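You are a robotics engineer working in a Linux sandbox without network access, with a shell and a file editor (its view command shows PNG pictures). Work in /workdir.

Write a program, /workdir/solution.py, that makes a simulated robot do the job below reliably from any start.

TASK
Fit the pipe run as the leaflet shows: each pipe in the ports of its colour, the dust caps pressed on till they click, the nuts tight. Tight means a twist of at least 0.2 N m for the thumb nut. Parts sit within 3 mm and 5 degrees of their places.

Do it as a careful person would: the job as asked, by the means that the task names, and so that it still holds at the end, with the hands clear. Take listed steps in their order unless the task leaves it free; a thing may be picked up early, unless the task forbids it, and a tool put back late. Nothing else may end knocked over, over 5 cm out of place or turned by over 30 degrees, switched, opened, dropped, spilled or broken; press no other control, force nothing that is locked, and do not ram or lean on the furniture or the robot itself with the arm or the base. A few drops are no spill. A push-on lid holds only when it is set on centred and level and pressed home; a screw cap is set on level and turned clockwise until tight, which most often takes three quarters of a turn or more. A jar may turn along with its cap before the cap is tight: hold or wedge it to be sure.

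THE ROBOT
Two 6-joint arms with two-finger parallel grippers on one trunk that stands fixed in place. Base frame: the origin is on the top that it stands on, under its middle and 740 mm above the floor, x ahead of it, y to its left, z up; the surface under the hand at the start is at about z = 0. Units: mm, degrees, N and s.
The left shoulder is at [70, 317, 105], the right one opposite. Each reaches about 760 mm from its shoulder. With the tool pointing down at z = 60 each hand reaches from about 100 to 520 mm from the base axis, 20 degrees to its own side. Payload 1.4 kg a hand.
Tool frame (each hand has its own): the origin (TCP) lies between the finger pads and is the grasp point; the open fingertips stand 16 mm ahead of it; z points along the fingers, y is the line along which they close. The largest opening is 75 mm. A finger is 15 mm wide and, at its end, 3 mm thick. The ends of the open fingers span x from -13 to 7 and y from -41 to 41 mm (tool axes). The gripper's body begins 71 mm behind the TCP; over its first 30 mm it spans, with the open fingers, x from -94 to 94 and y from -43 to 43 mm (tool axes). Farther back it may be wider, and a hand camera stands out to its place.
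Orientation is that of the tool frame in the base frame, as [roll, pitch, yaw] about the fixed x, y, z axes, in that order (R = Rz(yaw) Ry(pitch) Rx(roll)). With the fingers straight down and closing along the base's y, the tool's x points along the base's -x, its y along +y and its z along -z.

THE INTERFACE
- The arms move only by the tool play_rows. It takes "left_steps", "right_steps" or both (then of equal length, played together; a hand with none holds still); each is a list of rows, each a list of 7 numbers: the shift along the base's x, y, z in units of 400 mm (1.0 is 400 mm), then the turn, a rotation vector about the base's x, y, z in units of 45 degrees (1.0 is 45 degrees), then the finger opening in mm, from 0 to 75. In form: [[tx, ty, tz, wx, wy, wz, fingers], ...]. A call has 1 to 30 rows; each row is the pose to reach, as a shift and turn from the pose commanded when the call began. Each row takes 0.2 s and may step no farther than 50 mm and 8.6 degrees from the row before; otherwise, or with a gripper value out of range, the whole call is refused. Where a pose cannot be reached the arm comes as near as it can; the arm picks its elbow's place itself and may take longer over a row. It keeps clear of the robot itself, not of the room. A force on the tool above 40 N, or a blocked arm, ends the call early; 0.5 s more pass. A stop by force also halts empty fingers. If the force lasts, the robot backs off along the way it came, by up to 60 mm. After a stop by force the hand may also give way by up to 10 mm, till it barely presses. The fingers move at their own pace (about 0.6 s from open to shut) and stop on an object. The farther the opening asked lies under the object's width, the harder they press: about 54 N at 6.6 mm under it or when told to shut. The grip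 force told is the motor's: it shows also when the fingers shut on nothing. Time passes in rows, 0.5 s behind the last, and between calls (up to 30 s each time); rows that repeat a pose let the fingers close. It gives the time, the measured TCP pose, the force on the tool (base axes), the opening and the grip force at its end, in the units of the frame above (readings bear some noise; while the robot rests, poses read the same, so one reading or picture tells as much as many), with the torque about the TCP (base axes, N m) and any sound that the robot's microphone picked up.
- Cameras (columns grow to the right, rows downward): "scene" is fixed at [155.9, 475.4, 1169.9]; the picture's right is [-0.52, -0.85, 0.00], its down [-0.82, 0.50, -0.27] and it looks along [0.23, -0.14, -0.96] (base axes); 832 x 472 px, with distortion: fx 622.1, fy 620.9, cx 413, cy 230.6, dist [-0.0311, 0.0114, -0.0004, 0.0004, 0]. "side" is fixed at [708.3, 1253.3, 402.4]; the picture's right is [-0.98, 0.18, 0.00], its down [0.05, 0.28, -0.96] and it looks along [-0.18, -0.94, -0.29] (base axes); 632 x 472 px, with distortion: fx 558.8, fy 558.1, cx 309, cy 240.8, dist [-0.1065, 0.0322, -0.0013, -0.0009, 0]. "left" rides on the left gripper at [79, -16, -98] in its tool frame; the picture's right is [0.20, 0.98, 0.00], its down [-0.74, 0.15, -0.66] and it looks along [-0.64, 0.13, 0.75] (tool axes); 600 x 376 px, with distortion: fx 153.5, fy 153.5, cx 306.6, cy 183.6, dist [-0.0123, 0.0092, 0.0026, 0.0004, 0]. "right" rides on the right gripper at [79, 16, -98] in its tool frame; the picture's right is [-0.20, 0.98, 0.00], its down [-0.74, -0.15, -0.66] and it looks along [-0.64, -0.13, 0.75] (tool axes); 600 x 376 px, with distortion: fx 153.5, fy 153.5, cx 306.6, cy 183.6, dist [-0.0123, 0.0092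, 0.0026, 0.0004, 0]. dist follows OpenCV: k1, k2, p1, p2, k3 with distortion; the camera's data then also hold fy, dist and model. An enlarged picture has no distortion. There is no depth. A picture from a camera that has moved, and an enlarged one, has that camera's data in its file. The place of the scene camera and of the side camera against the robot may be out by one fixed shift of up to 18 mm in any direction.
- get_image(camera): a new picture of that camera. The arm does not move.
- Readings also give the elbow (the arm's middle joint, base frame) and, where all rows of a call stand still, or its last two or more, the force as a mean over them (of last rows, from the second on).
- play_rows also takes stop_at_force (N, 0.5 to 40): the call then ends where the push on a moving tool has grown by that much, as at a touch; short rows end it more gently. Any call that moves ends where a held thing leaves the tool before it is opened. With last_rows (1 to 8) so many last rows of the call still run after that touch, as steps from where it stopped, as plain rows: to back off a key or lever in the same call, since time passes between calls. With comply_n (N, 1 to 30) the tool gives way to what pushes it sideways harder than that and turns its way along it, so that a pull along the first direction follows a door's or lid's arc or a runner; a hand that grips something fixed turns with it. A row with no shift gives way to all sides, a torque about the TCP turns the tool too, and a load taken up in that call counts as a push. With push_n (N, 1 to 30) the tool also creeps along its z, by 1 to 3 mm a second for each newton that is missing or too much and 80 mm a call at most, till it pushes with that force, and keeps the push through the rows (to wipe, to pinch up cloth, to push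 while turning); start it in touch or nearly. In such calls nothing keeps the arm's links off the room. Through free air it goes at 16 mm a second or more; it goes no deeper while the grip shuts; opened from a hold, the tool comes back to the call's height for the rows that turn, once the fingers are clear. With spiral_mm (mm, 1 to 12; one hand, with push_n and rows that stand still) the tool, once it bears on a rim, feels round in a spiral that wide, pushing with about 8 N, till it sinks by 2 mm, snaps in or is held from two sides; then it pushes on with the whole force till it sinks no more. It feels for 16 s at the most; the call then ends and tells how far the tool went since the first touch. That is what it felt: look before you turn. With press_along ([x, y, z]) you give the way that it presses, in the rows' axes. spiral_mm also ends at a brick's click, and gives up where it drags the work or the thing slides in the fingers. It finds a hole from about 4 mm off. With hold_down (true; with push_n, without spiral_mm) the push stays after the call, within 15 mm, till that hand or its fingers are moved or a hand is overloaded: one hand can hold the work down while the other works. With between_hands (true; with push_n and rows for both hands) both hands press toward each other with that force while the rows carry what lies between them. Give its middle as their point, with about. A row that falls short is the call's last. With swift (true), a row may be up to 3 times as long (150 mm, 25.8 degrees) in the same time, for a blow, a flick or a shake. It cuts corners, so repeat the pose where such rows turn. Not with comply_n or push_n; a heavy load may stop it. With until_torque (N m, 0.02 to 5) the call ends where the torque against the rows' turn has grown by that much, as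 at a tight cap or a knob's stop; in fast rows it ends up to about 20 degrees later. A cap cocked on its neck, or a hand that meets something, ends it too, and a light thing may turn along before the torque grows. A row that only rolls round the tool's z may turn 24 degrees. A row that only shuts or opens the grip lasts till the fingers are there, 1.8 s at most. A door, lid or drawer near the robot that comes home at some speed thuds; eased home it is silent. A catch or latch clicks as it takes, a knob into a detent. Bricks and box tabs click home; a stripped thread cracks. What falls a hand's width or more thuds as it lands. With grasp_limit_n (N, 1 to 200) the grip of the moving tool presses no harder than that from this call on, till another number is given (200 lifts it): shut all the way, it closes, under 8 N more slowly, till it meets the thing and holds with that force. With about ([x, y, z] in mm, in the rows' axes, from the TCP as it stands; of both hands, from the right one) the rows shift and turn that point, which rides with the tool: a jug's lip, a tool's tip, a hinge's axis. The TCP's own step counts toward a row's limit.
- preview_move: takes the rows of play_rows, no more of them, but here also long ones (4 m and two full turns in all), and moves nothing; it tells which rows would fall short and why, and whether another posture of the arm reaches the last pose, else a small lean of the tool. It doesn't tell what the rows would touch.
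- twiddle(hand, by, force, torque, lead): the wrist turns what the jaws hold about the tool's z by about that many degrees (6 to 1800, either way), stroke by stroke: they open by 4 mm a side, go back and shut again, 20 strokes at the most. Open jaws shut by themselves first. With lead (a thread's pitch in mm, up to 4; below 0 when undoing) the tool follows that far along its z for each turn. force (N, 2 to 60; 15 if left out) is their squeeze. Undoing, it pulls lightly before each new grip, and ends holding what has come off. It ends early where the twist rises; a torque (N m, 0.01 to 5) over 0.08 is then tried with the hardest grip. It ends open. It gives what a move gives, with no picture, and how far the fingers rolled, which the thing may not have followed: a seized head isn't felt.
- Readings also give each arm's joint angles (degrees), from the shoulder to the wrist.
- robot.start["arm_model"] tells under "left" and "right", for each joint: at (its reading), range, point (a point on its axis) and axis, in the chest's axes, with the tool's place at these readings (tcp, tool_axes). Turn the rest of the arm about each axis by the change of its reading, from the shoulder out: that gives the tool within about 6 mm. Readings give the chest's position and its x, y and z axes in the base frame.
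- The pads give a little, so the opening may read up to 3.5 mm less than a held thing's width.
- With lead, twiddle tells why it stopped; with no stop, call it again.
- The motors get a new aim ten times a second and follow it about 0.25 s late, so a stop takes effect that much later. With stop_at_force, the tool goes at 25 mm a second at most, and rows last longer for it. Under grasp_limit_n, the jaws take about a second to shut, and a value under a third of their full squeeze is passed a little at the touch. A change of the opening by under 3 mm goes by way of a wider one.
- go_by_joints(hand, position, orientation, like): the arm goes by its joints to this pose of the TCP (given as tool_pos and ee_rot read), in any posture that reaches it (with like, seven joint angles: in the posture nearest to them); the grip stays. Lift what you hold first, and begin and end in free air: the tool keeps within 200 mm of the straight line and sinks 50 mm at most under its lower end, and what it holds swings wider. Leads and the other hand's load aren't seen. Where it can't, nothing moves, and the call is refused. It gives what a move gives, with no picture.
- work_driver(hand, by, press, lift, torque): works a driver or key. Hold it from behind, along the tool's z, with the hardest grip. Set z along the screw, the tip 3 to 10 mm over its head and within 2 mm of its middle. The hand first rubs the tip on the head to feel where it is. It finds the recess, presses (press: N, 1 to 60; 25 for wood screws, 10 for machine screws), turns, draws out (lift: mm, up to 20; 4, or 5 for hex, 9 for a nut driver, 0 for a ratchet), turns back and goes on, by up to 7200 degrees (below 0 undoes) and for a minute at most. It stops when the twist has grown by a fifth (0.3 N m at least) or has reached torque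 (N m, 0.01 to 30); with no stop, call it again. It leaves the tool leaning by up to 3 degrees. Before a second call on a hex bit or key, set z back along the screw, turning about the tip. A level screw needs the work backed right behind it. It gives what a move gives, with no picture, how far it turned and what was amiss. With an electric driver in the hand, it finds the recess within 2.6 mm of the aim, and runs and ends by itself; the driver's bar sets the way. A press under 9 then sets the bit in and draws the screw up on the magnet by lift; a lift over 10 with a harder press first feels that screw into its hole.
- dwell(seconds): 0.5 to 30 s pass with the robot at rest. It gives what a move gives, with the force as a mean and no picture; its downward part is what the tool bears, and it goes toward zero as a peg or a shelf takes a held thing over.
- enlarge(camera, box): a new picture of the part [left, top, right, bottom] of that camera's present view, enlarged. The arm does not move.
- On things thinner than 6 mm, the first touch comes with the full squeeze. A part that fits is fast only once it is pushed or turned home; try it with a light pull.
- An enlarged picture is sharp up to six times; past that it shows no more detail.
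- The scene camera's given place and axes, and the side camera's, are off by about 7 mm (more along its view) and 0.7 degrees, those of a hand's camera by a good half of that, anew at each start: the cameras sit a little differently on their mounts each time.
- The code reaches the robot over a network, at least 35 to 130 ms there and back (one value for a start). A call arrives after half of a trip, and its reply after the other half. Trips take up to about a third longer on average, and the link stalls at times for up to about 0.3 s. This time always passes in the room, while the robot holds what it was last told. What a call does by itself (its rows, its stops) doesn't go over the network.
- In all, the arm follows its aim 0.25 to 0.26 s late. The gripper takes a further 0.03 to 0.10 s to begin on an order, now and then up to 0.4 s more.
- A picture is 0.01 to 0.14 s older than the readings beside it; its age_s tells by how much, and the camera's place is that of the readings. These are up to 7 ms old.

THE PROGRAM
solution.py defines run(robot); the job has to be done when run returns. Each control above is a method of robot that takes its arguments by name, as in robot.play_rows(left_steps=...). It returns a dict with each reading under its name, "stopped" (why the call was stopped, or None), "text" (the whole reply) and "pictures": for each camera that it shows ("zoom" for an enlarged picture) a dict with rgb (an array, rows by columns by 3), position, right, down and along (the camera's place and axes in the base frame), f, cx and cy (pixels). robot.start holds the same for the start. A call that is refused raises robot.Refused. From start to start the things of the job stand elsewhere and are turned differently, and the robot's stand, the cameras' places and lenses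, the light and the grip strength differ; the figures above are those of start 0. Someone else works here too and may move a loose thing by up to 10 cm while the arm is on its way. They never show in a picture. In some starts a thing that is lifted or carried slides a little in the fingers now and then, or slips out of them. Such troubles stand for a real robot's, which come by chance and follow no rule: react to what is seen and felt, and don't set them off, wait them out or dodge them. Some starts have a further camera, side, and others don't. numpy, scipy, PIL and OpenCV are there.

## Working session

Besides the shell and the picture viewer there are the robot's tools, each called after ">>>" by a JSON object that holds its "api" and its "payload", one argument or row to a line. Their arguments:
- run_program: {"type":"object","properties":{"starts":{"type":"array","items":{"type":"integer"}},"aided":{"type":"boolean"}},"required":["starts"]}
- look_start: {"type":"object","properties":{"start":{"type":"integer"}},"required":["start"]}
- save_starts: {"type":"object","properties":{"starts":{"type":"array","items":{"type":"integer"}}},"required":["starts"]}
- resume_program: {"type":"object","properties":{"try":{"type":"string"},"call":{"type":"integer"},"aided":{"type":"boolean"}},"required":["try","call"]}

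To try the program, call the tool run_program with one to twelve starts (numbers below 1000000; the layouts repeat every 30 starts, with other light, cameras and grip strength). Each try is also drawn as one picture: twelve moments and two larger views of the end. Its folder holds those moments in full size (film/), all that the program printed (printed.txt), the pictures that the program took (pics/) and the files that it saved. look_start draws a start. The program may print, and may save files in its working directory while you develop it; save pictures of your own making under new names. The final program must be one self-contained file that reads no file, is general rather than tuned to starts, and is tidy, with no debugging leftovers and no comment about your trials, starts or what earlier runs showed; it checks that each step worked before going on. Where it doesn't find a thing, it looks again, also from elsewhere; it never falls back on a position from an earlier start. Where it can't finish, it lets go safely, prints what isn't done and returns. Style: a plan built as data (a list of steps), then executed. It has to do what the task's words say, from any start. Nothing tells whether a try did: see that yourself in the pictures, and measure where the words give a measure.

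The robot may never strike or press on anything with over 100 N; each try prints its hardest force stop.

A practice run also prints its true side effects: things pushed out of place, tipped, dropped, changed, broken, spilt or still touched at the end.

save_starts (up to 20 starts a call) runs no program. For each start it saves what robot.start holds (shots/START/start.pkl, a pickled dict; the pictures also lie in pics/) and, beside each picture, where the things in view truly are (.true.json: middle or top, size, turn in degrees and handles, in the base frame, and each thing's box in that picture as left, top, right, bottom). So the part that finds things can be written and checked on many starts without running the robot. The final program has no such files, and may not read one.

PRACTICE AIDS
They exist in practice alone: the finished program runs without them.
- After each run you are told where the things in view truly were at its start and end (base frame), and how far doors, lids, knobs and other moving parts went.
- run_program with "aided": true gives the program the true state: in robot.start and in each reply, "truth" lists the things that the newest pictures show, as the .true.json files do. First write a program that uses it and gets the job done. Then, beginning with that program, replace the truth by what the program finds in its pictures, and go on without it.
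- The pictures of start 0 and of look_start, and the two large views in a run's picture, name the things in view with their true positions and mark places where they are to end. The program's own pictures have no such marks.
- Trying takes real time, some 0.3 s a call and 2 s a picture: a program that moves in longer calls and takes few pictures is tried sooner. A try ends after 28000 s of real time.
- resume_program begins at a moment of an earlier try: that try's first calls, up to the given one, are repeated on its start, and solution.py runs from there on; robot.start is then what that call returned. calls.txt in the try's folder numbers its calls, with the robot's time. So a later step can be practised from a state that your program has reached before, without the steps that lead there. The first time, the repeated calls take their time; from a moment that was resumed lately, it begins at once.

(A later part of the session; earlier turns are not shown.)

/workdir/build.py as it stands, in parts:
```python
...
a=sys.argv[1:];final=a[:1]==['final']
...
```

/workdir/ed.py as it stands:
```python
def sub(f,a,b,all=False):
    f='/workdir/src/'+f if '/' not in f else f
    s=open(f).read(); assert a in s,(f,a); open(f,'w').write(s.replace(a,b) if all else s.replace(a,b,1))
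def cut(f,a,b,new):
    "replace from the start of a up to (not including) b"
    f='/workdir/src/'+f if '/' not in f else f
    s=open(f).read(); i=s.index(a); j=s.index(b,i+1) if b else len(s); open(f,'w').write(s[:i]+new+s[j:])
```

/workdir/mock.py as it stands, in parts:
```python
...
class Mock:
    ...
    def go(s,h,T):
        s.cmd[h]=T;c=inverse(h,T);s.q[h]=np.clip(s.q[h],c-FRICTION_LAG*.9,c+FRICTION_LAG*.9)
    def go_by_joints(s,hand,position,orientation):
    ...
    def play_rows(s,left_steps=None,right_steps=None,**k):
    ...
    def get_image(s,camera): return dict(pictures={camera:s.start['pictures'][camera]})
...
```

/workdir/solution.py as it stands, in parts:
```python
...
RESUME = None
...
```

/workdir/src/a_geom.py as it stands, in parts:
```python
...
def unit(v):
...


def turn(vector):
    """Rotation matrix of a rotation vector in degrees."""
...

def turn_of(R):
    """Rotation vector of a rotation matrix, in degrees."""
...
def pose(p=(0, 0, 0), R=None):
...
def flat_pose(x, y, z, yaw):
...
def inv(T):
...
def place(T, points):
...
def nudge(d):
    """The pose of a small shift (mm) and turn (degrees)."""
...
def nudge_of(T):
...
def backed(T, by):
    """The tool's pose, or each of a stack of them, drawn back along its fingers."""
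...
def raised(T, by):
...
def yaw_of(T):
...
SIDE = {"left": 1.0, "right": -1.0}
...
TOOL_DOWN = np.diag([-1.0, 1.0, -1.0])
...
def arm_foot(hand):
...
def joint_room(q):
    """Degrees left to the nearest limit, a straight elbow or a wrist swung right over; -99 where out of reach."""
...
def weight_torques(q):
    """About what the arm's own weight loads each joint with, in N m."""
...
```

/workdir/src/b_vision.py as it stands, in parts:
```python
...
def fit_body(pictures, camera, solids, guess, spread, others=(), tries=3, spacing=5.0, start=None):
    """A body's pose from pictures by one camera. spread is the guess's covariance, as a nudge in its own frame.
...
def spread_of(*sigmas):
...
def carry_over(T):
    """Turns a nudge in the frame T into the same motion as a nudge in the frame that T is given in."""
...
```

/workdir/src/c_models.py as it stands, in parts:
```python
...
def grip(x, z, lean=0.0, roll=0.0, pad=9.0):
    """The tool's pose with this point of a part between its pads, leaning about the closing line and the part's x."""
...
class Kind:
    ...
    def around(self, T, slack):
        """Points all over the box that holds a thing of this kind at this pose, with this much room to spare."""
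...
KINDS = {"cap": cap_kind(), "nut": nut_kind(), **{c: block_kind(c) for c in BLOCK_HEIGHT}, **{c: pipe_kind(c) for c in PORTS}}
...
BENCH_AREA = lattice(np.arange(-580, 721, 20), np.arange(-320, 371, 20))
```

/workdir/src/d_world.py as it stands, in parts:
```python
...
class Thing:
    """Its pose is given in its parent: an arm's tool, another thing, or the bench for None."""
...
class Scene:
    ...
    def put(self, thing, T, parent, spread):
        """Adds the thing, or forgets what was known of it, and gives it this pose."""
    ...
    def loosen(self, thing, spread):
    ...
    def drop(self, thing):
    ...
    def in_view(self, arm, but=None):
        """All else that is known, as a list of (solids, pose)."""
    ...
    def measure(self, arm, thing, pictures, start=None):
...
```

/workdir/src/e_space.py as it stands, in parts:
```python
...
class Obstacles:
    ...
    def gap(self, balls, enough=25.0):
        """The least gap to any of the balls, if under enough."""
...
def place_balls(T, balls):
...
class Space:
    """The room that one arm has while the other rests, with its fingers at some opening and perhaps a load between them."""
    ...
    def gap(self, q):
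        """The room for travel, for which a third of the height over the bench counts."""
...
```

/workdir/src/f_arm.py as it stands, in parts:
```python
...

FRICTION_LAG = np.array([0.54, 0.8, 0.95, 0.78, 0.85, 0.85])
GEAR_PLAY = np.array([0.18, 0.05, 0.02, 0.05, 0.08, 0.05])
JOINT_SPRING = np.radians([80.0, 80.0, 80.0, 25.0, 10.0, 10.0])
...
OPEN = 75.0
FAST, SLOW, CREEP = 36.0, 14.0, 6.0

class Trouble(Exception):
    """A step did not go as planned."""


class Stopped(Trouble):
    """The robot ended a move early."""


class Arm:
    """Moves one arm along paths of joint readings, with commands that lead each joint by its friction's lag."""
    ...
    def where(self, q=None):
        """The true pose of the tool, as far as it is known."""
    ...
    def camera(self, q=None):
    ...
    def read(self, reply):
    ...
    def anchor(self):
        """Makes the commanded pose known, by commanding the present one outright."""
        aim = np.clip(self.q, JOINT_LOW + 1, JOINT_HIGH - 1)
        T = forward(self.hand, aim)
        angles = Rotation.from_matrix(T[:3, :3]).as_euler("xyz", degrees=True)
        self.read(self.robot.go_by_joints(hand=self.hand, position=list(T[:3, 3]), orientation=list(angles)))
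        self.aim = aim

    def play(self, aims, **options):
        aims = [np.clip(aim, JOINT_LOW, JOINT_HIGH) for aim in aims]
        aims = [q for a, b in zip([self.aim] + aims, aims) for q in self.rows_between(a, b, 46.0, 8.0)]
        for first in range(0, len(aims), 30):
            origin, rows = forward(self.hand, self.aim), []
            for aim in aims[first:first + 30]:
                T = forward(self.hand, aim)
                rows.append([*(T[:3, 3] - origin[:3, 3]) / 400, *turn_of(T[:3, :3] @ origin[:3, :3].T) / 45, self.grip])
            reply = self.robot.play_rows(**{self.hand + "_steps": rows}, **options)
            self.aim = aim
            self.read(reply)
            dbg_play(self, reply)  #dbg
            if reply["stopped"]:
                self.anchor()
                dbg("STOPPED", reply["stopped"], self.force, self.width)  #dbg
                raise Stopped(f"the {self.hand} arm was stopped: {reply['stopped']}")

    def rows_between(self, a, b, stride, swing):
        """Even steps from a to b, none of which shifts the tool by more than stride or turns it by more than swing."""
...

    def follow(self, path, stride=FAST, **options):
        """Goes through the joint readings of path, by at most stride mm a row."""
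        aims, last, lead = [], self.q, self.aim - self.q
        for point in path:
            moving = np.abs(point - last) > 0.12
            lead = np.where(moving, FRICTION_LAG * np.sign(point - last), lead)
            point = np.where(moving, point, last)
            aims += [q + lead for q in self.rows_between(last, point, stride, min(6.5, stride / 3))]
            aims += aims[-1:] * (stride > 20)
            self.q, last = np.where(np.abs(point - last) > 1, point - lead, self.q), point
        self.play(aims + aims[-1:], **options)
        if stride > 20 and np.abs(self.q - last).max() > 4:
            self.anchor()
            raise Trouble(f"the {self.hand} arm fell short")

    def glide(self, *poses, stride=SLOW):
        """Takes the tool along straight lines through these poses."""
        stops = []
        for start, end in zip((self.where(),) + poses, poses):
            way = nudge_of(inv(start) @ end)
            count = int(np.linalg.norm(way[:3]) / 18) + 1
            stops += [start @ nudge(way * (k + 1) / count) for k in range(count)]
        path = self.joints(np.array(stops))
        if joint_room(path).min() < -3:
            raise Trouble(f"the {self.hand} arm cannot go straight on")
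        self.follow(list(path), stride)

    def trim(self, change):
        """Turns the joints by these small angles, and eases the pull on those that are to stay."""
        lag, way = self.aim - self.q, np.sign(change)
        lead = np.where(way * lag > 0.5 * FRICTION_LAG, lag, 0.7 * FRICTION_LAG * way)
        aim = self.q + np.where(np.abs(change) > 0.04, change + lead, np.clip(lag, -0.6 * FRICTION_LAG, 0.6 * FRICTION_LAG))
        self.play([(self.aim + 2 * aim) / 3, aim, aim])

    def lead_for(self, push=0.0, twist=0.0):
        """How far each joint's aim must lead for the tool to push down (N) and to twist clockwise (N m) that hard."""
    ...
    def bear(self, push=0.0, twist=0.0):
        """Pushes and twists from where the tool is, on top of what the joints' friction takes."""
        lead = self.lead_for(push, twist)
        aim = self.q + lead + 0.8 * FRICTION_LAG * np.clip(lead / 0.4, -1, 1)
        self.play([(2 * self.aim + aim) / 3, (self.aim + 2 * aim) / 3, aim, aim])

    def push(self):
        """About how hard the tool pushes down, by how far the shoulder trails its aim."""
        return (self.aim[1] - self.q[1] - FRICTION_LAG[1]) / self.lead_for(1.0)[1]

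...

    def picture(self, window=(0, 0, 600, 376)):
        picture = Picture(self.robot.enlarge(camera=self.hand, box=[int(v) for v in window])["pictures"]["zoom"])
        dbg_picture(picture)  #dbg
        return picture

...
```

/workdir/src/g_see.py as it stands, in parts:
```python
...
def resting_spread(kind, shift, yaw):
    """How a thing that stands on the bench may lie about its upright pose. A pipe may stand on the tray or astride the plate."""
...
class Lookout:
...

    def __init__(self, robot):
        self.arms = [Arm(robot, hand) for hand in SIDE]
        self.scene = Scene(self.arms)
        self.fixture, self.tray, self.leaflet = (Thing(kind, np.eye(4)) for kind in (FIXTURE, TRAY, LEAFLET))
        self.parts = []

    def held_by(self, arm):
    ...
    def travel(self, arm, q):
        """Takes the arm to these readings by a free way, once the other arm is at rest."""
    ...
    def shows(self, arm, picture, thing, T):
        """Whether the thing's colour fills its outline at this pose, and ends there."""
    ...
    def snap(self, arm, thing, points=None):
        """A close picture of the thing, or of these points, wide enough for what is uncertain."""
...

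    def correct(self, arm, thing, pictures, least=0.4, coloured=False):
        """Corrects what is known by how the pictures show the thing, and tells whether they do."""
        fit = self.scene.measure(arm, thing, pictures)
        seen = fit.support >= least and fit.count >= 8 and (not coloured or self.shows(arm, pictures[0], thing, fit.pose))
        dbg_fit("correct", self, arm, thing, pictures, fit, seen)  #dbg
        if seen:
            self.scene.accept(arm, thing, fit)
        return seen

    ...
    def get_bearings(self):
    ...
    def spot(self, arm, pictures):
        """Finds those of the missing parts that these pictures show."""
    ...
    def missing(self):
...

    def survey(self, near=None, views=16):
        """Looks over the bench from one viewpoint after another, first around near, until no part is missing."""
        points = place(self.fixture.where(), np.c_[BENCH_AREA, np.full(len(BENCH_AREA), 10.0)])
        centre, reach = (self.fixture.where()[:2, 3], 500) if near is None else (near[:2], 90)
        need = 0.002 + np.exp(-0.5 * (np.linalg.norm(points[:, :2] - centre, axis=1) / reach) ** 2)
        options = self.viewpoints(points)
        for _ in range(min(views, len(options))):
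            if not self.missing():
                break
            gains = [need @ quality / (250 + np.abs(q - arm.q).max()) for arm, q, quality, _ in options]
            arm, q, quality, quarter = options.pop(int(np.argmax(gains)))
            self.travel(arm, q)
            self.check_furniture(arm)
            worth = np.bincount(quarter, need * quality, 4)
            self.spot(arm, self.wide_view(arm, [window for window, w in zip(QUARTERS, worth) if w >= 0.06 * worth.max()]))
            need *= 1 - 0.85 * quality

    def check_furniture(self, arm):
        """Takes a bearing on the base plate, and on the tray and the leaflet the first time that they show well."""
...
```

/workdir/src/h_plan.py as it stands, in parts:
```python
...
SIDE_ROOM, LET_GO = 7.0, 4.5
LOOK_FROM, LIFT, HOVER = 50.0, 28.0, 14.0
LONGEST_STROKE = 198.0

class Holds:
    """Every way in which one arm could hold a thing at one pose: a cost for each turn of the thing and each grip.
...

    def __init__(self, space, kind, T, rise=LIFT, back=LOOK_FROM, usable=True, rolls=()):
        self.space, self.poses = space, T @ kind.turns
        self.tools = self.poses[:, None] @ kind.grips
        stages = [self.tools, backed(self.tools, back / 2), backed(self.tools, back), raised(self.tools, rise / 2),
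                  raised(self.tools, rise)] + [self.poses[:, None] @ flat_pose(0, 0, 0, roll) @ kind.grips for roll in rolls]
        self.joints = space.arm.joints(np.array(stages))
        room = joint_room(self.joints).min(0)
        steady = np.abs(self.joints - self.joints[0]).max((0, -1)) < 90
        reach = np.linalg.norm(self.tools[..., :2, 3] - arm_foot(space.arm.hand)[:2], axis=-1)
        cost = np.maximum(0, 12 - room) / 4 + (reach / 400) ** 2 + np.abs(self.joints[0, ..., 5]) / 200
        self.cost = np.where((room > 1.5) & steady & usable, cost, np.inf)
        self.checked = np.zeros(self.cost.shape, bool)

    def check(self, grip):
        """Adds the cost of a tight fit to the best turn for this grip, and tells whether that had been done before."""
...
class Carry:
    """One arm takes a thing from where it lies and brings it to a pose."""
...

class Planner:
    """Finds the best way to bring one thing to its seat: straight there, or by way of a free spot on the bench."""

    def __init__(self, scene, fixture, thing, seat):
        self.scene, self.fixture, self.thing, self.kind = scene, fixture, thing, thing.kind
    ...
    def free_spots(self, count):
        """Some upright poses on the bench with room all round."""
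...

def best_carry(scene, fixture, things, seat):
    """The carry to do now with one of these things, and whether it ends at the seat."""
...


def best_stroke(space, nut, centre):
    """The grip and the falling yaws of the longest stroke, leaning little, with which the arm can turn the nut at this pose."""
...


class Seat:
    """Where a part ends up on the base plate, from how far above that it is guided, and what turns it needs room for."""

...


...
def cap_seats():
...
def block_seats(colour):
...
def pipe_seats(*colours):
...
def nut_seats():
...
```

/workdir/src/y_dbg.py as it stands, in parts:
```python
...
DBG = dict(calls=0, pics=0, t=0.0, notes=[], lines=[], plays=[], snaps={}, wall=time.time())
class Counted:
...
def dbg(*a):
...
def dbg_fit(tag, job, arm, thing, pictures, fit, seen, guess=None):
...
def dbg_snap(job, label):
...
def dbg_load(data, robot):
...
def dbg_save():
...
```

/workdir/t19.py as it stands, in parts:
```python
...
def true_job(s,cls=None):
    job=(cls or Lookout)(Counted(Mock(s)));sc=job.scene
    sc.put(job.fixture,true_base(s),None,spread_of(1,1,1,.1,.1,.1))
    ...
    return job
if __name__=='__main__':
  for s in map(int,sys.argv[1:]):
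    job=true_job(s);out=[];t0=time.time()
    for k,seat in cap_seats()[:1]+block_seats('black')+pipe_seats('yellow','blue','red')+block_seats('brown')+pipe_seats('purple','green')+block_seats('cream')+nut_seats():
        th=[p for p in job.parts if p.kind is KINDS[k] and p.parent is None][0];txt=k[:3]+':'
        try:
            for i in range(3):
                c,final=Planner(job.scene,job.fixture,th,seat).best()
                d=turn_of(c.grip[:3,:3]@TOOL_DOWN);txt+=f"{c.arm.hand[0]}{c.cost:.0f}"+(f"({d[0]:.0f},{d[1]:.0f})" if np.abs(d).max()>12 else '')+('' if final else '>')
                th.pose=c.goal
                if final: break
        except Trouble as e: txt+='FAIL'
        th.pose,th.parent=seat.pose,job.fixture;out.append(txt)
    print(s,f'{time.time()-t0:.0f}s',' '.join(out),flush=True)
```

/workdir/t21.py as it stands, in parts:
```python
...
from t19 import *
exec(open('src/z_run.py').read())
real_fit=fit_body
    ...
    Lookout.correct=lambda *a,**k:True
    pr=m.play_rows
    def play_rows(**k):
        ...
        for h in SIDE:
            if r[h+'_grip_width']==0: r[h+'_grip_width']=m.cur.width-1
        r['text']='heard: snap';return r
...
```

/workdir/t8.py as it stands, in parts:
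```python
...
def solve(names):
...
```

```bash
cd /workdir && cp -r src /tmp/src_011 && python3 - <<'E'
from ed import *
f='f_arm.py'
sub(f,'FRICTION_LAG = np.array([0.54, 0.8, 0.95, 0.78, 0.85, 0.85])\n','''IDLE_LAG, LAG_PER_LOAD = np.array([0.47, 0.42, 0.5, 0.68, 0.58, 0.62]), np.array([0, 0.08, 0.085, 0.15, 0.9, 0])
LAG_BIAS = np.array([0, -0.13, -0.13, 0, 0, 0])
''')
sub(f,'''class Trouble(Exception):
    """A step did not go as planned."""


class Stopped(Trouble):
    """The robot ended a move early."""
''','''class Trouble(Exception):
    """A step did not go as planned."""


def friction_lag(q, way):
    """How far each joint trails its aim while it turns this way (from -1 to 1)."""
    return LAG_BIAS + way * (IDLE_LAG + LAG_PER_LOAD * np.abs(weight_torques(q)))
''')
cut(f,'        self.read(self.robot.go_by_joints','    def play(','''        self.aim = aim
        try:
            self.read(self.robot.go_by_joints(hand=self.hand, position=list(T[:3, 3]), orientation=list(angles)))
        except self.robot.Refused:
            dbg("ANCHOR REFUSED")  #dbg
            self.play([aim])

''')
sub(f,'def play(self, aims, **options):','def play(self, aims):')
sub(f,'self.rows_between(a, b, 46.0, 8.0)','self.rows_between(a, b, 46.0, 8.3)')
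sub(f,'''            reply = self.robot.play_rows(**{self.hand + "_steps": rows}, **options)
''','''            try:
                reply = self.robot.play_rows(**{self.hand + "_steps": rows})
            except self.robot.Refused as refusal:
                raise Trouble(f"a move of the {self.hand} arm was refused: {refusal}") from None
''')
sub(f,'''                self.anchor()
                dbg("STOPPED", reply["stopped"], self.force, self.width)  #dbg
                raise Stopped(''','''                dbg("STOPPED", reply["stopped"], self.force, self.width, reply["text"][:300])  #dbg
                self.anchor()
                raise Trouble(''')
cut(f,'    def follow(','    def glide(','''    def follow(self, path, stride=FAST, swing=None):
        """Goes through the joint readings of path, by at most stride mm and swing degrees a row."""
        aims, last, lead = [], self.q, self.eased(0.9)
        for point in path:
            moving = np.abs(point - last) > 0.12
            lead = np.where(moving, friction_lag(point, np.sign(point - last)), lead)
            point = np.where(moving, point, last)
            aims += [q + lead for q in self.rows_between(last, point, stride, swing or min(7.0, stride / 3))]
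            aims += aims[-1:] * (stride > 20)
            self.q, last = np.where(np.abs(point - last) > 1, point - lead, self.q), point
        self.play(aims + aims[-1:])
        if stride > 20 and np.abs(self.q - last).max() > 4:
            self.anchor()
            raise Trouble(f"the {self.hand} arm fell short")

    def eased(self, share):
        """The joints' present lag, cut down to this share of what friction can hold."""
        return np.clip(self.aim - self.q, friction_lag(self.q, -share), friction_lag(self.q, share))

''')
cut(f,'        lead = np.where(way * lag','        self.play([(self.aim + 2','''        lead = np.where(way * lag > way * friction_lag(self.q, 0.6 * way), lag, friction_lag(self.q, 0.75 * way))
        aim = self.q + np.where(np.abs(change) > 0.04, change + lead, self.eased(0.6))
''')
sub(f,'aim = self.q + lead + 0.8 * FRICTION_LAG * np.clip(lead / 0.4, -1, 1)','aim = self.q + lead + friction_lag(self.q, 0.8 * np.clip(lead / 0.4, -1, 1))')
cut(f,'        return (self.aim[1] - self.q[1] - FRICTION','    def picture','''        return (self.aim - self.q - friction_lag(self.q, 1.0))[1] / self.lead_for(1.0)[1]

    def twist(self):
        """About how hard the tool twists clockwise, by how far the last joint trails its aim."""
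        return (self.aim - self.q - friction_lag(self.q, -1.0))[5] / self.lead_for(0.0, 1.0)[5]

    def set_grip(self, opening):
        self.grip = float(np.clip(opening, 0, OPEN))
        self.play([self.aim] * 3)

''')
sub('/workdir/mock.py','c-FRICTION_LAG*.9,c+FRICTION_LAG*.9','c-friction_lag(c,.9),c-friction_lag(c,-.9)')

f='h_plan.py'
sub(f,'LOOK_FROM, LIFT, HOVER = 50.0, 28.0, 14.0\nLONGEST_STROKE = 198.0','LOOK_FROM, LOOK_CLOSE, LIFT, HOVER = 50.0, 20.0, 28.0, 18.0\nLONGEST_STROKE, STROKE_STEP = 195.0, 7.5')
cut(f,'    def __init__(self, space, kind, T, rise','        self.joints = space','''    def __init__(self, space, kind, grips, T, rise=LIFT, back=LOOK_FROM, usable=True, rolls=()):
        self.space, self.poses = space, T @ kind.turns
        self.tools = self.poses[:, None] @ grips
        stages = [self.tools, backed(self.tools, back / 2), backed(self.tools, back), raised(self.tools, rise / 2),
                  raised(self.tools, rise)] + [self.poses[:, None] @ flat_pose(0, 0, 0, roll) @ grips for roll in rolls]
''')
cut(f,'class Planner:','def best_carry','''def free_spots(space, fixture, kind, count):
    """Some upright poses on the bench with room all round."""
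    chance, found = np.random.default_rng(count), []
    points = place(fixture.where(), np.c_[BENCH_AREA, np.zeros(len(BENCH_AREA))])
    reach = np.min([np.linalg.norm(points - arm_foot(hand), axis=1) for hand in SIDE], 0)
    points = points[(reach > 170) & (reach < 470) & (BENCH_AREA[:, 1] > -270)]
    for x, y, _ in points[chance.integers(len(points), size=8 * count)]:
        T = flat_pose(x, y, kind.stand, chance.uniform(0, 180))
        if len(found) < count and space.obstacles.gap(place_balls(T, kind.balls)) > 18:
            found.append(T)
    return found


def spot_for_held(scene, fixture, thing):
    """The best pose on the bench at which the arm can set the thing down, held as it is."""
    space, best, least = Space(scene, thing.parent, thing.kind.width + 2 * SIDE_ROOM, thing), None, np.inf
    for T in free_spots(space, fixture, thing.kind, 120):
        holds = Holds(space, thing.kind, inv(thing.pose)[None], T)
        way = np.linalg.norm(T[:3, 3] - thing.where()[:3, 3]) / 200
        while holds.cost.min() + way < least:
            if holds.check(0):
                best, least = holds.poses[holds.cost.argmin()], holds.cost.min() + way
    if best is None:
        raise Trouble(f"no room to set the {thing.kind.name} down")
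    return best


class Planner:
    """Finds the best way to bring one thing to its seat: straight there, or by way of a free spot on the bench."""

    def __init__(self, scene, fixture, thing, seat):
        self.fixture, self.thing, self.kind = fixture, thing, thing.kind
        self.open = [Space(scene, arm, thing.kind.width + 2 * SIDE_ROOM, thing) for arm in scene.arms]
        narrow = [Space(scene, arm, thing.kind.width + 2 * LET_GO, thing) for arm in scene.arms]
        self.starts = self.holds_at(thing.where())
        self.ends = [Holds(space, self.kind, self.kind.grips, fixture.where() @ seat.pose, seat.rise + HOVER, LIFT,
                           self.kind.square, seat.rolls) for space in narrow]
        self.direct = self.cheapest(self.starts, self.ends)

    def holds_at(self, T):
        return [Holds(space, self.kind, self.kind.grips, T) for space in self.open]

    def cheapest(self, starts, ends, limit=np.inf):
        return min((Carry(self.thing, start, end, limit) for start, end in zip(starts, ends)), key=lambda carry: carry.cost)

    def relay(self):
        """The first of two carries by way of a free spot, or None where that is no better than going straight."""
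        first, limit = None, self.direct.cost - 7
        for count in (60, 240):
            if limit < 4 or (count > 60 and np.isfinite(limit)):
                break
            for T in free_spots(self.open[0], self.fixture, self.kind, count):
                between = self.holds_at(T)
                onward = self.cheapest(between, self.ends, limit - 1)
                there = self.cheapest(self.starts, between, limit - onward.cost) if onward.cost < limit else onward
                if there.cost + onward.cost < limit:
                    first, limit = there, there.cost + onward.cost
        return first


''')
cut(f,'def best_stroke','class Seat','''def best_stroke(space, kind, centre):
    """The tool's poses along the longest clockwise stroke, leaning little, that turns a nut at this pose."""
    circle, best, most = centre @ np.array([flat_pose(0, 0, 0, -yaw) for yaw in np.arange(0, 360, STROKE_STEP)]), None, 0.0
    for grip_pose, cost in sorted(zip(kind.grips, kind.grip_costs), key=lambda each: each[1]):
        if most >= LONGEST_STROKE / (1 + cost / 3):
            break
        joints = space.arm.joints(circle @ grip_pose)
        free = np.array([joint_room(q) > 5 and space.gaps(q)[0] > 3 for q in joints])
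        onward = free & np.roll(free, -1) & (np.abs(np.roll(joints, -1, 0) - joints).max(1) < 20)
        behind = space.arm.joints(backed(circle @ grip_pose, LIFT))
        for first in np.nonzero(joint_room(behind) > 2)[0]:
            steps = min(np.argmin(np.r_[np.roll(onward, -first), False]), int(LONGEST_STROKE / STROKE_STEP))
            if steps * STROKE_STEP / (1 + cost / 3) > most and space.gaps(behind[first])[0] > 3:
                best, most = np.roll(circle, -first, 0)[:steps + 1] @ grip_pose, steps * STROKE_STEP / (1 + cost / 3)
    if best is None:
        raise Trouble("no room to turn the thumb nut")
    return best


''')

f='g_see.py'
cut(f,'    def correct(','        dbg_fit("correct"','''    def correct(self, arm, thing, pictures, least=0.4, sure=0.0):
        """Corrects what is known by how the pictures show the thing, and tells whether they do.

        The edges' support must reach least. Where it is less than sure, the colour must be right too."""
        fit = self.scene.measure(arm, thing, pictures)
        seen = fit.support >= least and fit.count >= 8 and (fit.support >= sure or self.shows(arm, pictures[0], thing, fit.pose))
''')
E
cat > src/i_skills.py <<'E'


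# ---------------------------------------------------------------- handling the parts

PADS = np.array([(0.0, -6.0, 9.0), (0.0, 6.0, 9.0)])
JOINT_COARSENESS = np.array([30, 0.3, 4, 0.3, 0.3, 0.1])
SEARCH = np.array([(0, 0), (0, 0), (0, 1.5), (0, -1.5), (1.5, 0), (-1.5, 0), (0, 3), (0, -3), (2.2, 1.5), (-2.2, -1.5)])
THREAD_LENGTH, THREAD_PITCH, TIGHT = 7.0, 1.25, 0.9


class Lost(Trouble):
    """A thing is not where it was believed to be."""


def close_in(arm, errors, weight):
    """One small move that lessens errors(q), rows of x, y and z in mm, made with the joints that are best at it."""
    now = errors(arm.q)
    rates = np.stack([(errors(arm.q + 0.1 * joint) - now) / 0.1 for joint in np.eye(6)], -1)
    A, b = (rates * np.array(weight)[:, None]).reshape(-1, 6), -(now * weight).ravel()
    arm.trim(np.linalg.solve(A.T @ A + np.diag(JOINT_COARSENESS ** 2), A.T @ b))


def squared(kind, held):
    """A thing's pose in the tool once the pads have turned its sides flat against them. A pipe stays as it is."""
    if kind.stand:
        return held
    flat = np.cross(held[:3, 1], (0.0, 1.0, 0.0))
    swing = turn(np.degrees(np.arcsin(np.linalg.norm(flat))) * unit(flat) * np.sign(held[1, 1]))
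    return pose(PADS.mean(0), swing) @ pose(-PADS.mean(0)) @ held


class Handling:
    """One carry as it is done: the arm takes the thing, and sets it down or guides it onto its seat."""

    def __init__(self, lookout, carry):
        self.lookout, self.scene, self.fixture = lookout, lookout.scene, lookout.fixture
        self.carry, self.arm, self.thing, self.kind = carry, carry.arm, carry.thing, carry.thing.kind
        self.planned = squared(self.kind, inv(carry.grip))
        self.goal, self.rise = inv(self.fixture.where()) @ carry.goal @ carry.grip @ self.planned, 0.0

    def grasp_pose(self):
        return self.thing.where() @ self.carry.turn @ self.carry.grip

    def sight(self, shift):
        """Looks at the loose thing, which may have been moved by about this much."""
        slack = resting_spread(self.kind, shift, shift / 2) * (1 if self.kind.round else 9, 1, 0.1, 0.3, 0.1, 1)
        self.scene.loosen(self.thing, slack)
        if not self.lookout.correct(self.arm, self.thing, [self.lookout.snap(self.arm, self.thing)], 0.35, 0.58):
            raise Lost(f"the {self.kind.name} is not where it was")

    def pick_up(self):
        arm = self.arm
        arm.set_grip(self.kind.width + 2 * SIDE_ROOM)
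        self.lookout.travel(arm, arm.joints(backed(self.grasp_pose(), LOOK_FROM)))
        for _ in range(3):
            self.sight(3.0)
            if np.linalg.norm(backed(self.grasp_pose(), LOOK_FROM)[:3, 3] - arm.where()[:3, 3]) < 8:
                break
            arm.glide(backed(self.grasp_pose(), LOOK_FROM))
        arm.glide(backed(self.grasp_pose(), LOOK_CLOSE))
        self.sight(0.4)
        self.grasp(self.grasp_pose(), self.carry.grip)
        arm.glide(raised(arm.where(), LIFT), stride=CREEP)

    def reach(self, tool):
        """Brings the open fingers to this pose, from behind it."""
        arm = self.arm
        behind = np.linalg.norm(tool[:3, 3] - arm.where()[:3, 3])
        arm.glide(backed(tool, 0.6 * behind), backed(tool, 1.0), stride=8)
        for _ in range(5):
            miss = (place(arm.where(), PADS) - place(tool, PADS)).mean(0)
            dbg("grasp miss", miss, "push", arm.push())  #dbg
            if abs(miss[2]) < 1.2 and np.linalg.norm(miss) < 2.2 or arm.push() > 6:
                break
            close_in(arm, lambda q: place(arm.where(q), PADS) - place(tool, PADS), (0.7, 0.7, 0.7))
        if np.linalg.norm(miss) > 4:
            raise Trouble(f"something is in the way of the fingers at the {self.kind.name}")

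    def grasp(self, tool, grip_pose):
        arm, kind = self.arm, self.kind
        self.reach(tool)
        off = nudge_of(inv(arm.where()) @ tool) * (1, 0, 1, kind.stand > 0, 1, 0)
        arm.set_grip(0)
        dbg("closed", arm.width, arm.squeeze, "off", off)  #dbg
        if not self.holding():
            raise Lost(f"the fingers missed the {kind.name}")
        self.scene.put(self.thing, nudge(off) @ squared(kind, inv(grip_pose)), arm, np.zeros((6, 6)))
        self.scene.loosen(self.thing, self.play_in_grip(1.0, 1.2) + spread_of(0, 0, 0, 2.5 * (kind.stand > 0), 0, 0))

    def holding(self):
        return abs(self.arm.width - self.kind.width + 1) < 3.5 and self.arm.squeeze > 8

    def play_in_grip(self, shift, swing):
        """The spread of a thing that may have slid this far between the pads, and swung about the closing line."""
        to_thing = carry_over(inv(self.thing.pose) @ pose(PADS.mean(0)))
        return to_thing @ spread_of(shift, 0.3, 0.8 * shift, 0.5, swing, 0.5) @ to_thing.T

    def check_hold(self):
        """Looks at how the thing sits in the fingers, and tells whether it has slid."""
        arm, thing, before = self.arm, self.thing, self.thing.where()
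        if not self.holding():
            raise Lost(f"the {self.kind.name} slipped out")
        pictures = [self.lookout.snap(arm, thing, thing.kind.around(before, 8))]
        fits = []
        for slack in ((3, 3), (7, 12)):
            if not fits or fits[0].support < 0.55:
                loose = self.play_in_grip(*slack) + spread_of(0, 0, 0, slack[1] * (self.kind.stand > 0), 0, 0)
                fits.append(fit_body(pictures, arm.camera(), self.kind.solids, before, loose, self.scene.in_view(arm, thing)))
        fit = fits[-1] if fits[-1].support > fits[0].support + 0.05 else fits[0]
        moves = place(fit.pose, self.kind.tips) - place(before, self.kind.tips)
        across = np.linalg.norm(np.cross(moves, unit(place(before, self.kind.tips) - arm.camera()[:3, 3])), axis=1).max()
        slid = fit.support > 0.3 and across > 1.5
        dbg("hold", "across", across, "sup", fit.support, nudge_of(inv(before) @ fit.pose), "SLID" * int(slid))  #dbg
        if slid:
            self.scene.put(thing, inv(arm.where()) @ fit.pose, arm, self.play_in_grip(2, 2) + spread_of(0, 0, 0, 2 * (self.kind.stand > 0), 0, 0))
        self.lookout.correct(arm, thing, pictures, 0.25)
        return slid

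    def check_reach(self):
        """Makes sure that the thing, as it now sits in the fingers, is held well and can be brought to its goal."""
        off = nudge_of(pose(-PADS.mean(0)) @ self.thing.pose @ inv(self.planned) @ pose(PADS.mean(0)))
        space = Space(self.scene, self.arm, self.kind.width + 4, self.thing)
        ends = self.arm.joints(np.array([self.tool_at(0), self.tool_at(self.rise + HOVER)]))
        dbg("off plan", off, "room", joint_room(ends), "gap", space.gaps(ends[0])[0] if joint_room(ends[0]) > -9 else None)  #dbg
        if off[2] > 5 or self.kind.round and abs(off[0]) > 5 or joint_room(ends).min() < -2 or space.gaps(ends[0])[0] < -1:
            raise Trouble(f"the {self.kind.name} sits badly in the fingers")

    def misses(self, q=None):
        """How far each tip of the held thing lies from where it is to end, in the goal's axes."""
        return place(inv(self.fixture.where() @ self.goal) @ self.arm.where(q) @ self.thing.pose, self.kind.tips) - self.kind.tips

    def height(self):
        return self.misses()[:, 2].max()

    def tool_at(self, height, yaw=0.0):
        return self.fixture.where() @ self.goal @ flat_pose(0, 0, height, yaw) @ inv(self.thing.pose)

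    def sight_fixture(self, points):
        return self.lookout.correct(self.arm, self.fixture, [self.lookout.snap(self.arm, self.fixture, points)], 0.3)

    def take_aim(self):
        """Looks at the held thing and at its seat."""
        if self.check_hold():
            self.check_reach()
        points = np.vstack([self.kind.around(self.fixture.where() @ self.goal, 45), self.kind.around(self.thing.where(), 5)])
        if not self.sight_fixture(points) and not self.sight_fixture(None):
            raise Trouble("the base plate does not show where it should")

    def step_to(self, height, aside=0.0):
        wanted = np.c_[aside + np.zeros((len(self.kind.tips), 2)), np.full(len(self.kind.tips), height)]
        close_in(self.arm, lambda q: self.misses(q) - wanted, (1.0, 1.0, 0.5))
        dbg("step", height, "miss", self.misses().ravel(), "lag", self.arm.aim - self.arm.q, "F", self.arm.force, "push", self.arm.push())  #dbg

    def line_up(self, aside):
        """Brings the tips just over their holes or pins, or this far beside them."""
        for _ in range(3):
            misses = self.misses()
            if np.abs(misses[:, :2]).max() > 5 or np.abs(misses[:, 2] - self.rise - 6).max() > 5.5:
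                self.arm.glide(self.tool_at(self.rise + 7), stride=CREEP)
                self.take_aim()
        for _ in range(6):
            misses = self.misses()
            if np.abs(misses[:, :2] - aside).max() < 0.4 and np.abs(misses[:, 2] - self.rise - 2.5).max() < 2:
                break
            self.step_to(np.clip(misses[:, 2].mean(), self.rise + 2, self.rise + 3), aside)

    def sink(self, height, aside, force):
        """Lowers the thing by small steps until it is down to this height or bears on something with this force."""
        for _ in range(14):
            self.step_to(self.misses()[:, 2].mean() - 2, aside)
            if self.height() < height or self.arm.push() > force:
                break

    def enter(self, seat, attempt):
        """Brings the thing over its seat, and tries there and then beside there, until the attempt finds no tip blocked."""
        self.rise, blocked = seat.rise, np.ones(len(self.kind.tips), bool)
        self.check_hold()
        self.check_reach()
        self.lookout.travel(self.arm, self.arm.joints(self.tool_at(self.rise + HOVER)))
        self.take_aim()
        for x, y in SEARCH:
            aside = np.c_[x + 0 * blocked, y * blocked]
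            self.line_up(aside)
            blocked = attempt(aside)
            if not blocked.any():
                return
            dbg("ON RIM", x, y, self.misses().ravel())  #dbg
            self.withdraw(7)
            self.take_aim()
        raise Trouble(f"the {self.kind.name} does not go on")

    def slip_in(self, aside):
        """Lowers the tips into their holes or over their pins, and tells which of them are blocked."""
        self.sink(self.rise - (5 if self.kind.round else 7), aside, 4.5)
        if not self.kind.round:
            self.check_hold()
        misses = self.misses()
        return (misses[:, 2] > self.rise - 4) | (np.linalg.norm(misses[:, :2], axis=1) > 4.5)

    def withdraw(self, clear):
        """Lifts the held thing until its tips are this far above their holes or pins."""
        for _ in range(8):
            misses = self.misses()
            if misses[:, 2].min() > self.rise + clear - 3 or np.abs(misses[:, :2]).max() > 15:
                break
            self.arm.glide(self.tool_at(min(self.rise + clear, misses[:, 2].mean() + 20)), stride=CREEP)

    def lower(self):
        """Slides the thing down its guides to just above its seat."""
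        stalls = 0
        while self.height() > 7:
            before = self.height()
            self.arm.glide(self.tool_at(max(2.0, before - 20)), stride=CREEP)
            dbg("lower", self.misses().ravel(), "push", self.arm.push())  #dbg
            stalls += self.height() > before - 2
            if stalls > 3:
                raise Trouble(f"the {self.kind.name} jams")

    def clicked(self):
        return any("snap" in sound or "click" in sound for sound in self.arm.sounds)

    def press(self, forces, done):
        for force in forces:
            self.arm.bear(force)
            dbg("press", force, self.misses().ravel(), "F", self.arm.force, "push", self.arm.push(), self.arm.sounds)  #dbg
            if done():
                break

    def let_go(self, above=0.0):
        self.scene.put(self.thing, raised(self.goal, above), self.fixture, spread_of(0.4, 0.4, 0.7, 0.3, 0.3, 0.3))
        self.arm.bear(0)
        self.arm.set_grip(self.kind.width + 2 * LET_GO)

    def gap_to_seat(self):
        """Draws back, and sees how far the thing stands above its seat."""
        arm, thing = self.arm, self.thing
        for back in (LIFT, 15.0):
            arm.glide(backed(arm.where(), back))
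            self.scene.put(thing, self.goal, self.fixture, spread_of(0.5, 0.5, 3.5, 1, 1 if self.kind.round else 2, 0.3))
            self.sight_fixture(self.kind.around(thing.where(), 45))
            if self.lookout.correct(arm, thing, [self.lookout.snap(arm, thing)], 0.35):
                gaps = place(inv(self.goal) @ thing.pose, self.kind.tips)[:, 2] - self.kind.tips[:, 2]
                dbg("SEATED", self.kind.name, gaps)  #dbg
                return gaps.max()
        raise Lost(f"the {self.kind.name} is not on its seat")

    def seat_with(self, seat, press_home):
        """Puts the thing on its seat, and takes hold of it again for as long as it is not home."""
        self.enter(seat, self.slip_in)
        for attempt in range(3):
            self.lower()
            home, held = press_home(attempt), self.thing.pose
            self.let_go()
            if self.gap_to_seat() < 2 + 0.4 * attempt and home:
                self.scene.put(self.thing, self.goal, self.fixture, spread_of(0.4, 0.4, 0.7, 0.3, 0.3, 0.3))
                return
            self.grasp(self.thing.where() @ inv(held), inv(held))
            if self.height() > self.rise - 4:
                self.withdraw(HOVER)
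                self.enter(seat, self.slip_in)
        raise Trouble(f"the {self.kind.name} does not go home")

    def push_on(self, seat):
        def press_home(attempt):
            self.press((3, 6, 10) if attempt == 0 else (6, 12, 18), lambda: attempt == 0 and self.height() < 1)
            return True
        self.seat_with(seat, press_home)

    def click_on(self, seat):
        def press_home(attempt):
            self.press((5, 9, 13, 18, 26), self.clicked)
            return self.clicked() or attempt > 0
        self.arm.sounds.clear()
        self.seat_with(seat, press_home)

    def catch_thread(self, aside):
        """Rests the nut on its stud, turns it a little, and tells by a light pull whether it is still loose."""
        arm = self.arm
        self.sink(self.rise - 4, aside, 3.0)
        rest = self.height()
        arm.follow([arm.joints(self.tool_at(rest - 3, yaw)) for yaw in np.arange(-7.5, -61, -7.5)], SLOW, 8.0)
        rest = self.height()
        arm.glide(self.tool_at(rest + 8, -60), stride=CREEP)
        dbg("nut pulled", rest, self.height() - rest, arm.force, arm.sounds)  #dbg
        return np.array([self.height() > rest + 4.5])

    def holds_twist(self):
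        """Twists the nut with the hardest grip, and tells whether it stands against that."""
        self.arm.set_grip(0)
        for twist in (0.5 * TIGHT, TIGHT, TIGHT):
            before = self.arm.q[5]
            self.arm.bear(0, twist)
            dbg("twist", twist, "turned", before - self.arm.q[5], self.arm.twist())  #dbg
            if before - self.arm.q[5] > 3.5 * twist / TIGHT and twist < TIGHT:
                return False
        return self.holding() and self.arm.twist() > 0.6 * TIGHT

    def tighten(self):
        """Runs the nut down stroke by stroke with a grip that slips before it can do harm, and then twists it tight."""
        arm, nut, opening = self.arm, self.thing, self.kind.width + 2 * LET_GO
        middle = raised(self.goal, THREAD_LENGTH / 2)
        stroke = inv(self.fixture.where()) @ best_stroke(Space(self.scene, arm, opening, nut), self.kind, self.fixture.where() @ middle)
        dbg("stroke", len(stroke), turn_of(stroke[0, :3, :3] @ TOOL_DOWN))  #dbg
        arm.glide(backed(arm.where(), LIFT))
        self.lookout.travel(arm, arm.joints(backed(self.fixture.where() @ stroke[0], LIFT)))
        self.sight_fixture(self.kind.around(nut.where(), 70))
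        self.reach(self.fixture.where() @ stroke[0])
        back, forth = (arm.joints(raised(self.fixture.where() @ stroke, by)) for by in (0.0, -1.0))
        turns, stiff = 0.0, False
        while turns < THREAD_LENGTH / THREAD_PITCH + 4:
            if (stiff or turns > THREAD_LENGTH / THREAD_PITCH + 0.5) and self.holds_twist():
                return
            arm.set_grip(self.kind.width - 3.5)
            if not self.holding():
                raise Lost("the thumb nut is not on its stud")
            for piece in np.array_split(np.arange(1, len(stroke)), 1 if turns < 4.3 else (len(stroke) + 7) // 9):
                arm.follow(list(forth[piece]), SLOW + 4, 8.0)
                turns, stiff = turns + len(piece) * STROKE_STEP / 360, arm.twist() > 0.4
                dbg("turned", turns, "twist", arm.twist(), "lag", arm.aim - arm.q, "M", DBG["plays"][-1]["moment"], arm.width, arm.squeeze)  #dbg
                if stiff:
                    break
            arm.set_grip(opening)
            arm.follow(list(back[piece[-1] - 1::-1]), SLOW + 4, 8.0)
        raise Trouble("the thumb nut does not come tight")

    def screw_on(self, seat):
        self.enter(seat, self.catch_thread)
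        self.let_go(THREAD_LENGTH)
        for _ in range(3):
            try:
                self.tighten()
                self.let_go()
                if self.gap_to_seat() < 3:
                    return
            except Lost:
                raise
            except Trouble as trouble:  #dbg
                dbg("TROUBLE nut", trouble)  #dbg
                self.let_go(THREAD_LENGTH)  #dbg
            except Trouble:
                self.let_go(THREAD_LENGTH)
        raise Trouble("the thumb nut does not go down tight")

    def set_down(self):
        arm, thing, kind = self.arm, self.thing, self.kind
        self.check_hold()
        self.lookout.travel(arm, arm.joints(self.tool_at(LIFT)))
        self.check_hold()
        arm.glide(self.tool_at(LIFT - 10), self.tool_at(5), stride=CREEP)
        self.sink(-12, 0.0, 2.5)
        T = thing.where()
        dbg("set down", self.misses().ravel())  #dbg
        arm.bear(0)
        self.scene.put(thing, flat_pose(*T[:2, 3], kind.stand, yaw_of(T)), None, resting_spread(kind, 3, 1))
        arm.set_grip(kind.width + 2 * SIDE_ROOM)
        arm.glide(backed(arm.where(), LOOK_FROM))

    def put_aside(self):
        """Takes the held thing off its guides, if it is on them, and sets it down on a free spot."""
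        self.withdraw(HOVER)
        self.check_hold()
        self.goal, self.rise = inv(self.fixture.where()) @ spot_for_held(self.scene, self.fixture, self.thing), 0.0
        self.set_down()


class Fitter(Lookout):
    """Fits the parts one after another, and picks up again after what goes wrong."""

    handling = None

    def fill(self, seat, skill):
        """Brings a part to this seat and makes it fast there."""
        mishaps = 0
        for _ in range(12):
            try:
                self.recover(mishaps)
                loose = [part for part in self.parts if part.kind is seat.kind and part.parent is None]
                if not set(loose) & set(self.scene.things):
                    self.survey()
                found = [part for part in loose if part in self.scene.things]
                if not found:
                    raise Trouble(f"no {seat.kind.name} was found")
                carry, final = best_carry(self.scene, self.fixture, found, seat)
                dbg("carry", carry.arm.hand, turn_of(carry.grip[:3, :3] @ TOOL_DOWN), carry.grip[:3, 3], "from", carry.thing.where()[:3, 3].round(), "to", carry.goal[:3, 3].round())  #dbg
                self.handling = Handling(self, carry)
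                self.handling.pick_up()
                if final:
                    skill(self.handling, seat)
                else:
                    self.handling.set_down()
                self.handling = None
                if final:
                    return
            except Trouble as trouble:
                dbg("TROUBLE", type(trouble).__name__, trouble)  #dbg
                self.arms[0].robot.get_image(camera="scene")  #dbg
                mishaps += 1 if self.handling else 4
                if mishaps > 7 or self.handling and self.handling.thing.parent is self.fixture and not isinstance(trouble, Lost):
                    raise
        raise Trouble(f"the {seat.kind.name} could not be fitted")

    def recover(self, mishaps):
        """Frees the hand after a carry that went wrong, and finds the thing again, with its neighbours if it went wrong before."""
        if self.handling is None:
            return
        arm, thing = self.handling.arm, self.handling.thing
        if thing.parent is arm and self.handling.holding():
            self.handling.put_aside()
        last, self.handling = thing.where()[:3, 3], None
        for part in self.parts:
            near = part.parent is None and np.linalg.norm(part.where()[:3, 3] - last) < 180 * (mishaps > 1)
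            if part in self.scene.things and (part is thing or near):
                part.pose, part.parent = part.where(), None
                self.lost.append(part)
        arm.set_grip(max(arm.width + 6, thing.kind.width + 2 * LET_GO))
        if arm.where()[2, 3] < 160:
            arm.glide(backed(arm.where(), LIFT))
        self.survey(last, 6)
E
```

```text
(no output)
```

```bash
cd /workdir && python3 - <<'E'
from ed import *
f='i_skills.py'
cut(f,'        last, self.handling = thing.where()',None,'''        last, self.handling = thing.where()[:3, 3], None
        if thing.parent is arm:
            self.forget(thing)
        arm.set_grip(max(arm.width + 6, thing.kind.width + 2 * LET_GO))
        if arm.where()[2, 3] < 160:
            arm.glide(backed(arm.where(), LIFT))
        near = [part for part in self.parts if part.parent is None and np.linalg.norm(part.where()[:3, 3] - last) < 180]
        self.survey(last, 6, [thing] + near * (mishaps > 1))

    def stand_back(self):
        """Sets down what a hand still holds, and takes both hands away from the work."""
        for tidy in [lambda: self.recover(0)] + [lambda arm=arm: self.travel(arm, arm.rest) for arm in self.arms]:
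            try:
                tidy()
            except Trouble as trouble:
                print(f"While standing back: {trouble}.")
''')
cut(f,'        for _ in range(14):','    def enter(','''        for _ in range(14):
            before = self.misses()[:, 2].mean()
            self.step_to(before - 2, aside)
            if self.height() < height or self.arm.push() > force and self.misses()[:, 2].mean() > before - 1:
                break

''')
cut(f,'        for twist in (0.5 * TIGHT','    def tighten','''        for twist in (0.55 * TIGHT, TIGHT, TIGHT, TIGHT):
            before = self.arm.q[5]
            self.arm.bear(0, twist)
            dbg("twist", twist, "turned", before - self.arm.q[5], self.arm.twist())  #dbg
            if self.arm.twist() > 0.7 * TIGHT:
                return self.holding()
            if self.arm.twist() < 0.25 * twist:
                break
        return False

''')
sub(f,'            before = self.arm.q[5]\n','            before = self.arm.q[5]  #dbg\n')
sub(f,'7.0, 1.25, 0.9','7.0, 1.25, 0.8')
f='g_see.py'
sub(f,'''    def survey(self, near=None, views=16):
        """Looks over the bench from one viewpoint after another, first around near, until no part is missing."""
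''','''    def forget(self, part):
        part.pose, part.parent = part.where(), None
        if part in self.scene.things:
            self.scene.drop(part)

    def survey(self, near=None, views=16, doubtful=()):
        """Looks over the bench from one viewpoint after another, first around near, until no part is missing or doubtful."""
''')
sub(f,'''        for _ in range(min(views, len(options))):
            if not self.missing():
                break
''','''        for _ in range(min(views, len(options))):
            if not self.missing() and not doubtful:
                break
''')
sub(f,'''            self.check_furniture(arm)
            worth''','''            for part in doubtful:
                self.forget(part)
            doubtful = ()
            self.check_furniture(arm)
            worth''')
E
cat > src/z_run.py <<'E'


# ---------------------------------------------------------------- the job

PLAN = [
    ("press the dust caps on", cap_seats(), Handling.click_on),
    ("lay the black blocks", block_seats("black"), Handling.push_on),
    ("plug in the short pipes", pipe_seats("yellow", "blue", "red"), Handling.push_on),
    ("lay the brown blocks", block_seats("brown"), Handling.push_on),
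    ("plug in the long pipes", pipe_seats("purple", "green"), Handling.push_on),
    ("lay the cream blocks", block_seats("cream"), Handling.push_on),
    ("tighten the thumb nuts", nut_seats(), Handling.screw_on),
]


def run(robot):
    robot = Counted(robot)  #dbg
    todo = [(name, seat, skill) for name, seats, skill in PLAN for seat in seats]
    fitter = Fitter(robot, [seat.kind for _, seat, _ in todo])
    if RESUME:  #dbg
        fitter = dbg_load(RESUME, robot); del todo[:len(todo) - fitter.left]; fitter.get_bearings = fitter.first_survey = lambda: None  #dbg
    try:
        fitter.get_bearings()
        fitter.first_survey()
        while todo:
            fitter.left = len(todo); vars(fitter).pop("get_bearings", 0); vars(fitter).pop("first_survey", 0); dbg_snap(fitter, f"{19 - len(todo)} {todo[0][1].kind.name}")  #dbg
            _, seat, skill = todo[0]
            fitter.fill(seat, skill)
            todo.pop(0)
    except Trouble as trouble:
        print(f"Stopped, since {trouble}.")
    except Exception:  #dbg
        print(traceback.format_exc()[-400:]); dbg_save(); return  #dbg
    fitter.stand_back()
    print("Not done: " + "; ".join(dict.fromkeys(name for name, _, _ in todo)) + "." if todo else "The pipe run is fitted.")
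    print(19 - len(todo), DBG["t"], DBG["pics"], round(time.time() - DBG["wall"]), sum("TROUBLE" in l for l in DBG["lines"])); dbg_save()  #dbg
E
python3 - <<'E'
from ed import *
sub('z_run.py','first_survey','survey',True)
sub('z_run.py','; fitter.get_bearings = fitter.survey = lambda: None','; fitter.get_bearings = fitter.survey = lambda: None')
f='g_see.py'
sub(f,'def __init__(self, robot):','def __init__(self, robot, kinds):')
sub(f,'        self.parts = []\n','        self.parts = [Thing(kind, np.eye(4)) for kind in kinds]\n')
sub('/workdir/t19.py','(Counted(Mock(s)))','(Counted(Mock(s)),[])')
s=open('/workdir/t19.py').read();open('/workdir/t19.py','w').write(s[:s.index("if __name__")]+'''if __name__=='__main__':
  exec(open('src/z_run.py').read())
  for s in map(int,sys.argv[1:]):
    job=true_job(s);out=[];t0=time.time()
    for seat in [seat for _,seats,_ in PLAN for seat in seats]:
        L=[p for p in job.parts if p.kind is seat.kind and p.parent is None];txt=seat.kind.name[:3]+':'
        if not L: continue
        th=L[0]
        try:
            for i in range(3):
                c,final=best_carry(job.scene,job.fixture,L,seat);th=c.thing
                d=turn_of(c.grip[:3,:3]@TOOL_DOWN);txt+=f"{c.arm.hand[0]}{c.cost:.0f}"+(f"({d[0]:.0f},{d[1]:.0f})" if np.abs(d).max()>12 else '')+('' if final else '>')
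                th.pose=c.goal
                if final: break
            if seat.kind is KINDS['nut']: txt+=f"s{len(best_stroke(Space(job.scene,c.arm,35,th),th.kind,raised(c.goal,3.5)))}"
        except Trouble as e: txt+='FAIL'
        th.pose,th.parent=seat.pose,job.fixture;out.append(txt)
    print(s,f'{time.time()-t0:.0f}s',' '.join(out),flush=True)
''')
sub('/workdir/t21.py',"            if r[h+'_grip_width']==0: r[h+'_grip_width']=m.cur.width-1","            if r[h+'_grip_width']<m.cur.width: r[h+'_grip_width']=m.cur.width-1;r[h+'_grasp_force']=50")
sub('/workdir/t21.py',"    pr=m.play_rows","    Arm.twist=lambda a:0.7*(a.grip==0);Handling.catch_thread=(lambda old:lambda h,a:old(h,a)&False)(Handling.catch_thread)\n    pr=m.play_rows")
E
python3 build.py && (python3 t21.py 2 > /tmp/a.txt & python3 t19.py 7 0 3 > /tmp/b.txt; wait; cat /tmp/a.txt /tmp/b.txt)
```

```text
2176 lines
2 1494.200000000153 689 35.99874448776245 []
7 33s dus:l8(0,-24) bla:l3 bla:l5 yel:l3 blu:l3 red:l6(8,-16) bro:l5(0,-12) bro:r2>l3 pur:l4 gre:l4 cre:l5 cre:l6(0,-20) thu:l4s27 thu:l6(0,-16)s27 thu:r1>l3s27 thu:FAIL
0 30s dus:l4>l9(0,-32) bla:l8(0,-28) bla:l8>l4(0,-16) yel:l13(23,-32) blu:l9(48,-8)>l4 red:l10(-32,0) bro:l6(0,-28) bro:l5(0,-16) pur:l10(64,-7)>l3 gre:l12(72,-14)>l3 cre:l9(0,-28) cre:l9(0,-16) thu:l7(0,-24)s17 thu:l5(0,-16)s19 thu:l6(0,-16)s19 thu:l7(0,-24)s27
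3 23s dus:r4 bla:r3 bla:r3 yel:r5 blu:r5 red:l9(0,-24) bro:r3 bro:r4 pur:l5(0,-24) gre:l5(0,-24) cre:r4 cre:r7(0,-28) thu:r4s27 thu:r5(0,-12)s27 thu:r6(0,-20)s27 thu:r8s27
```

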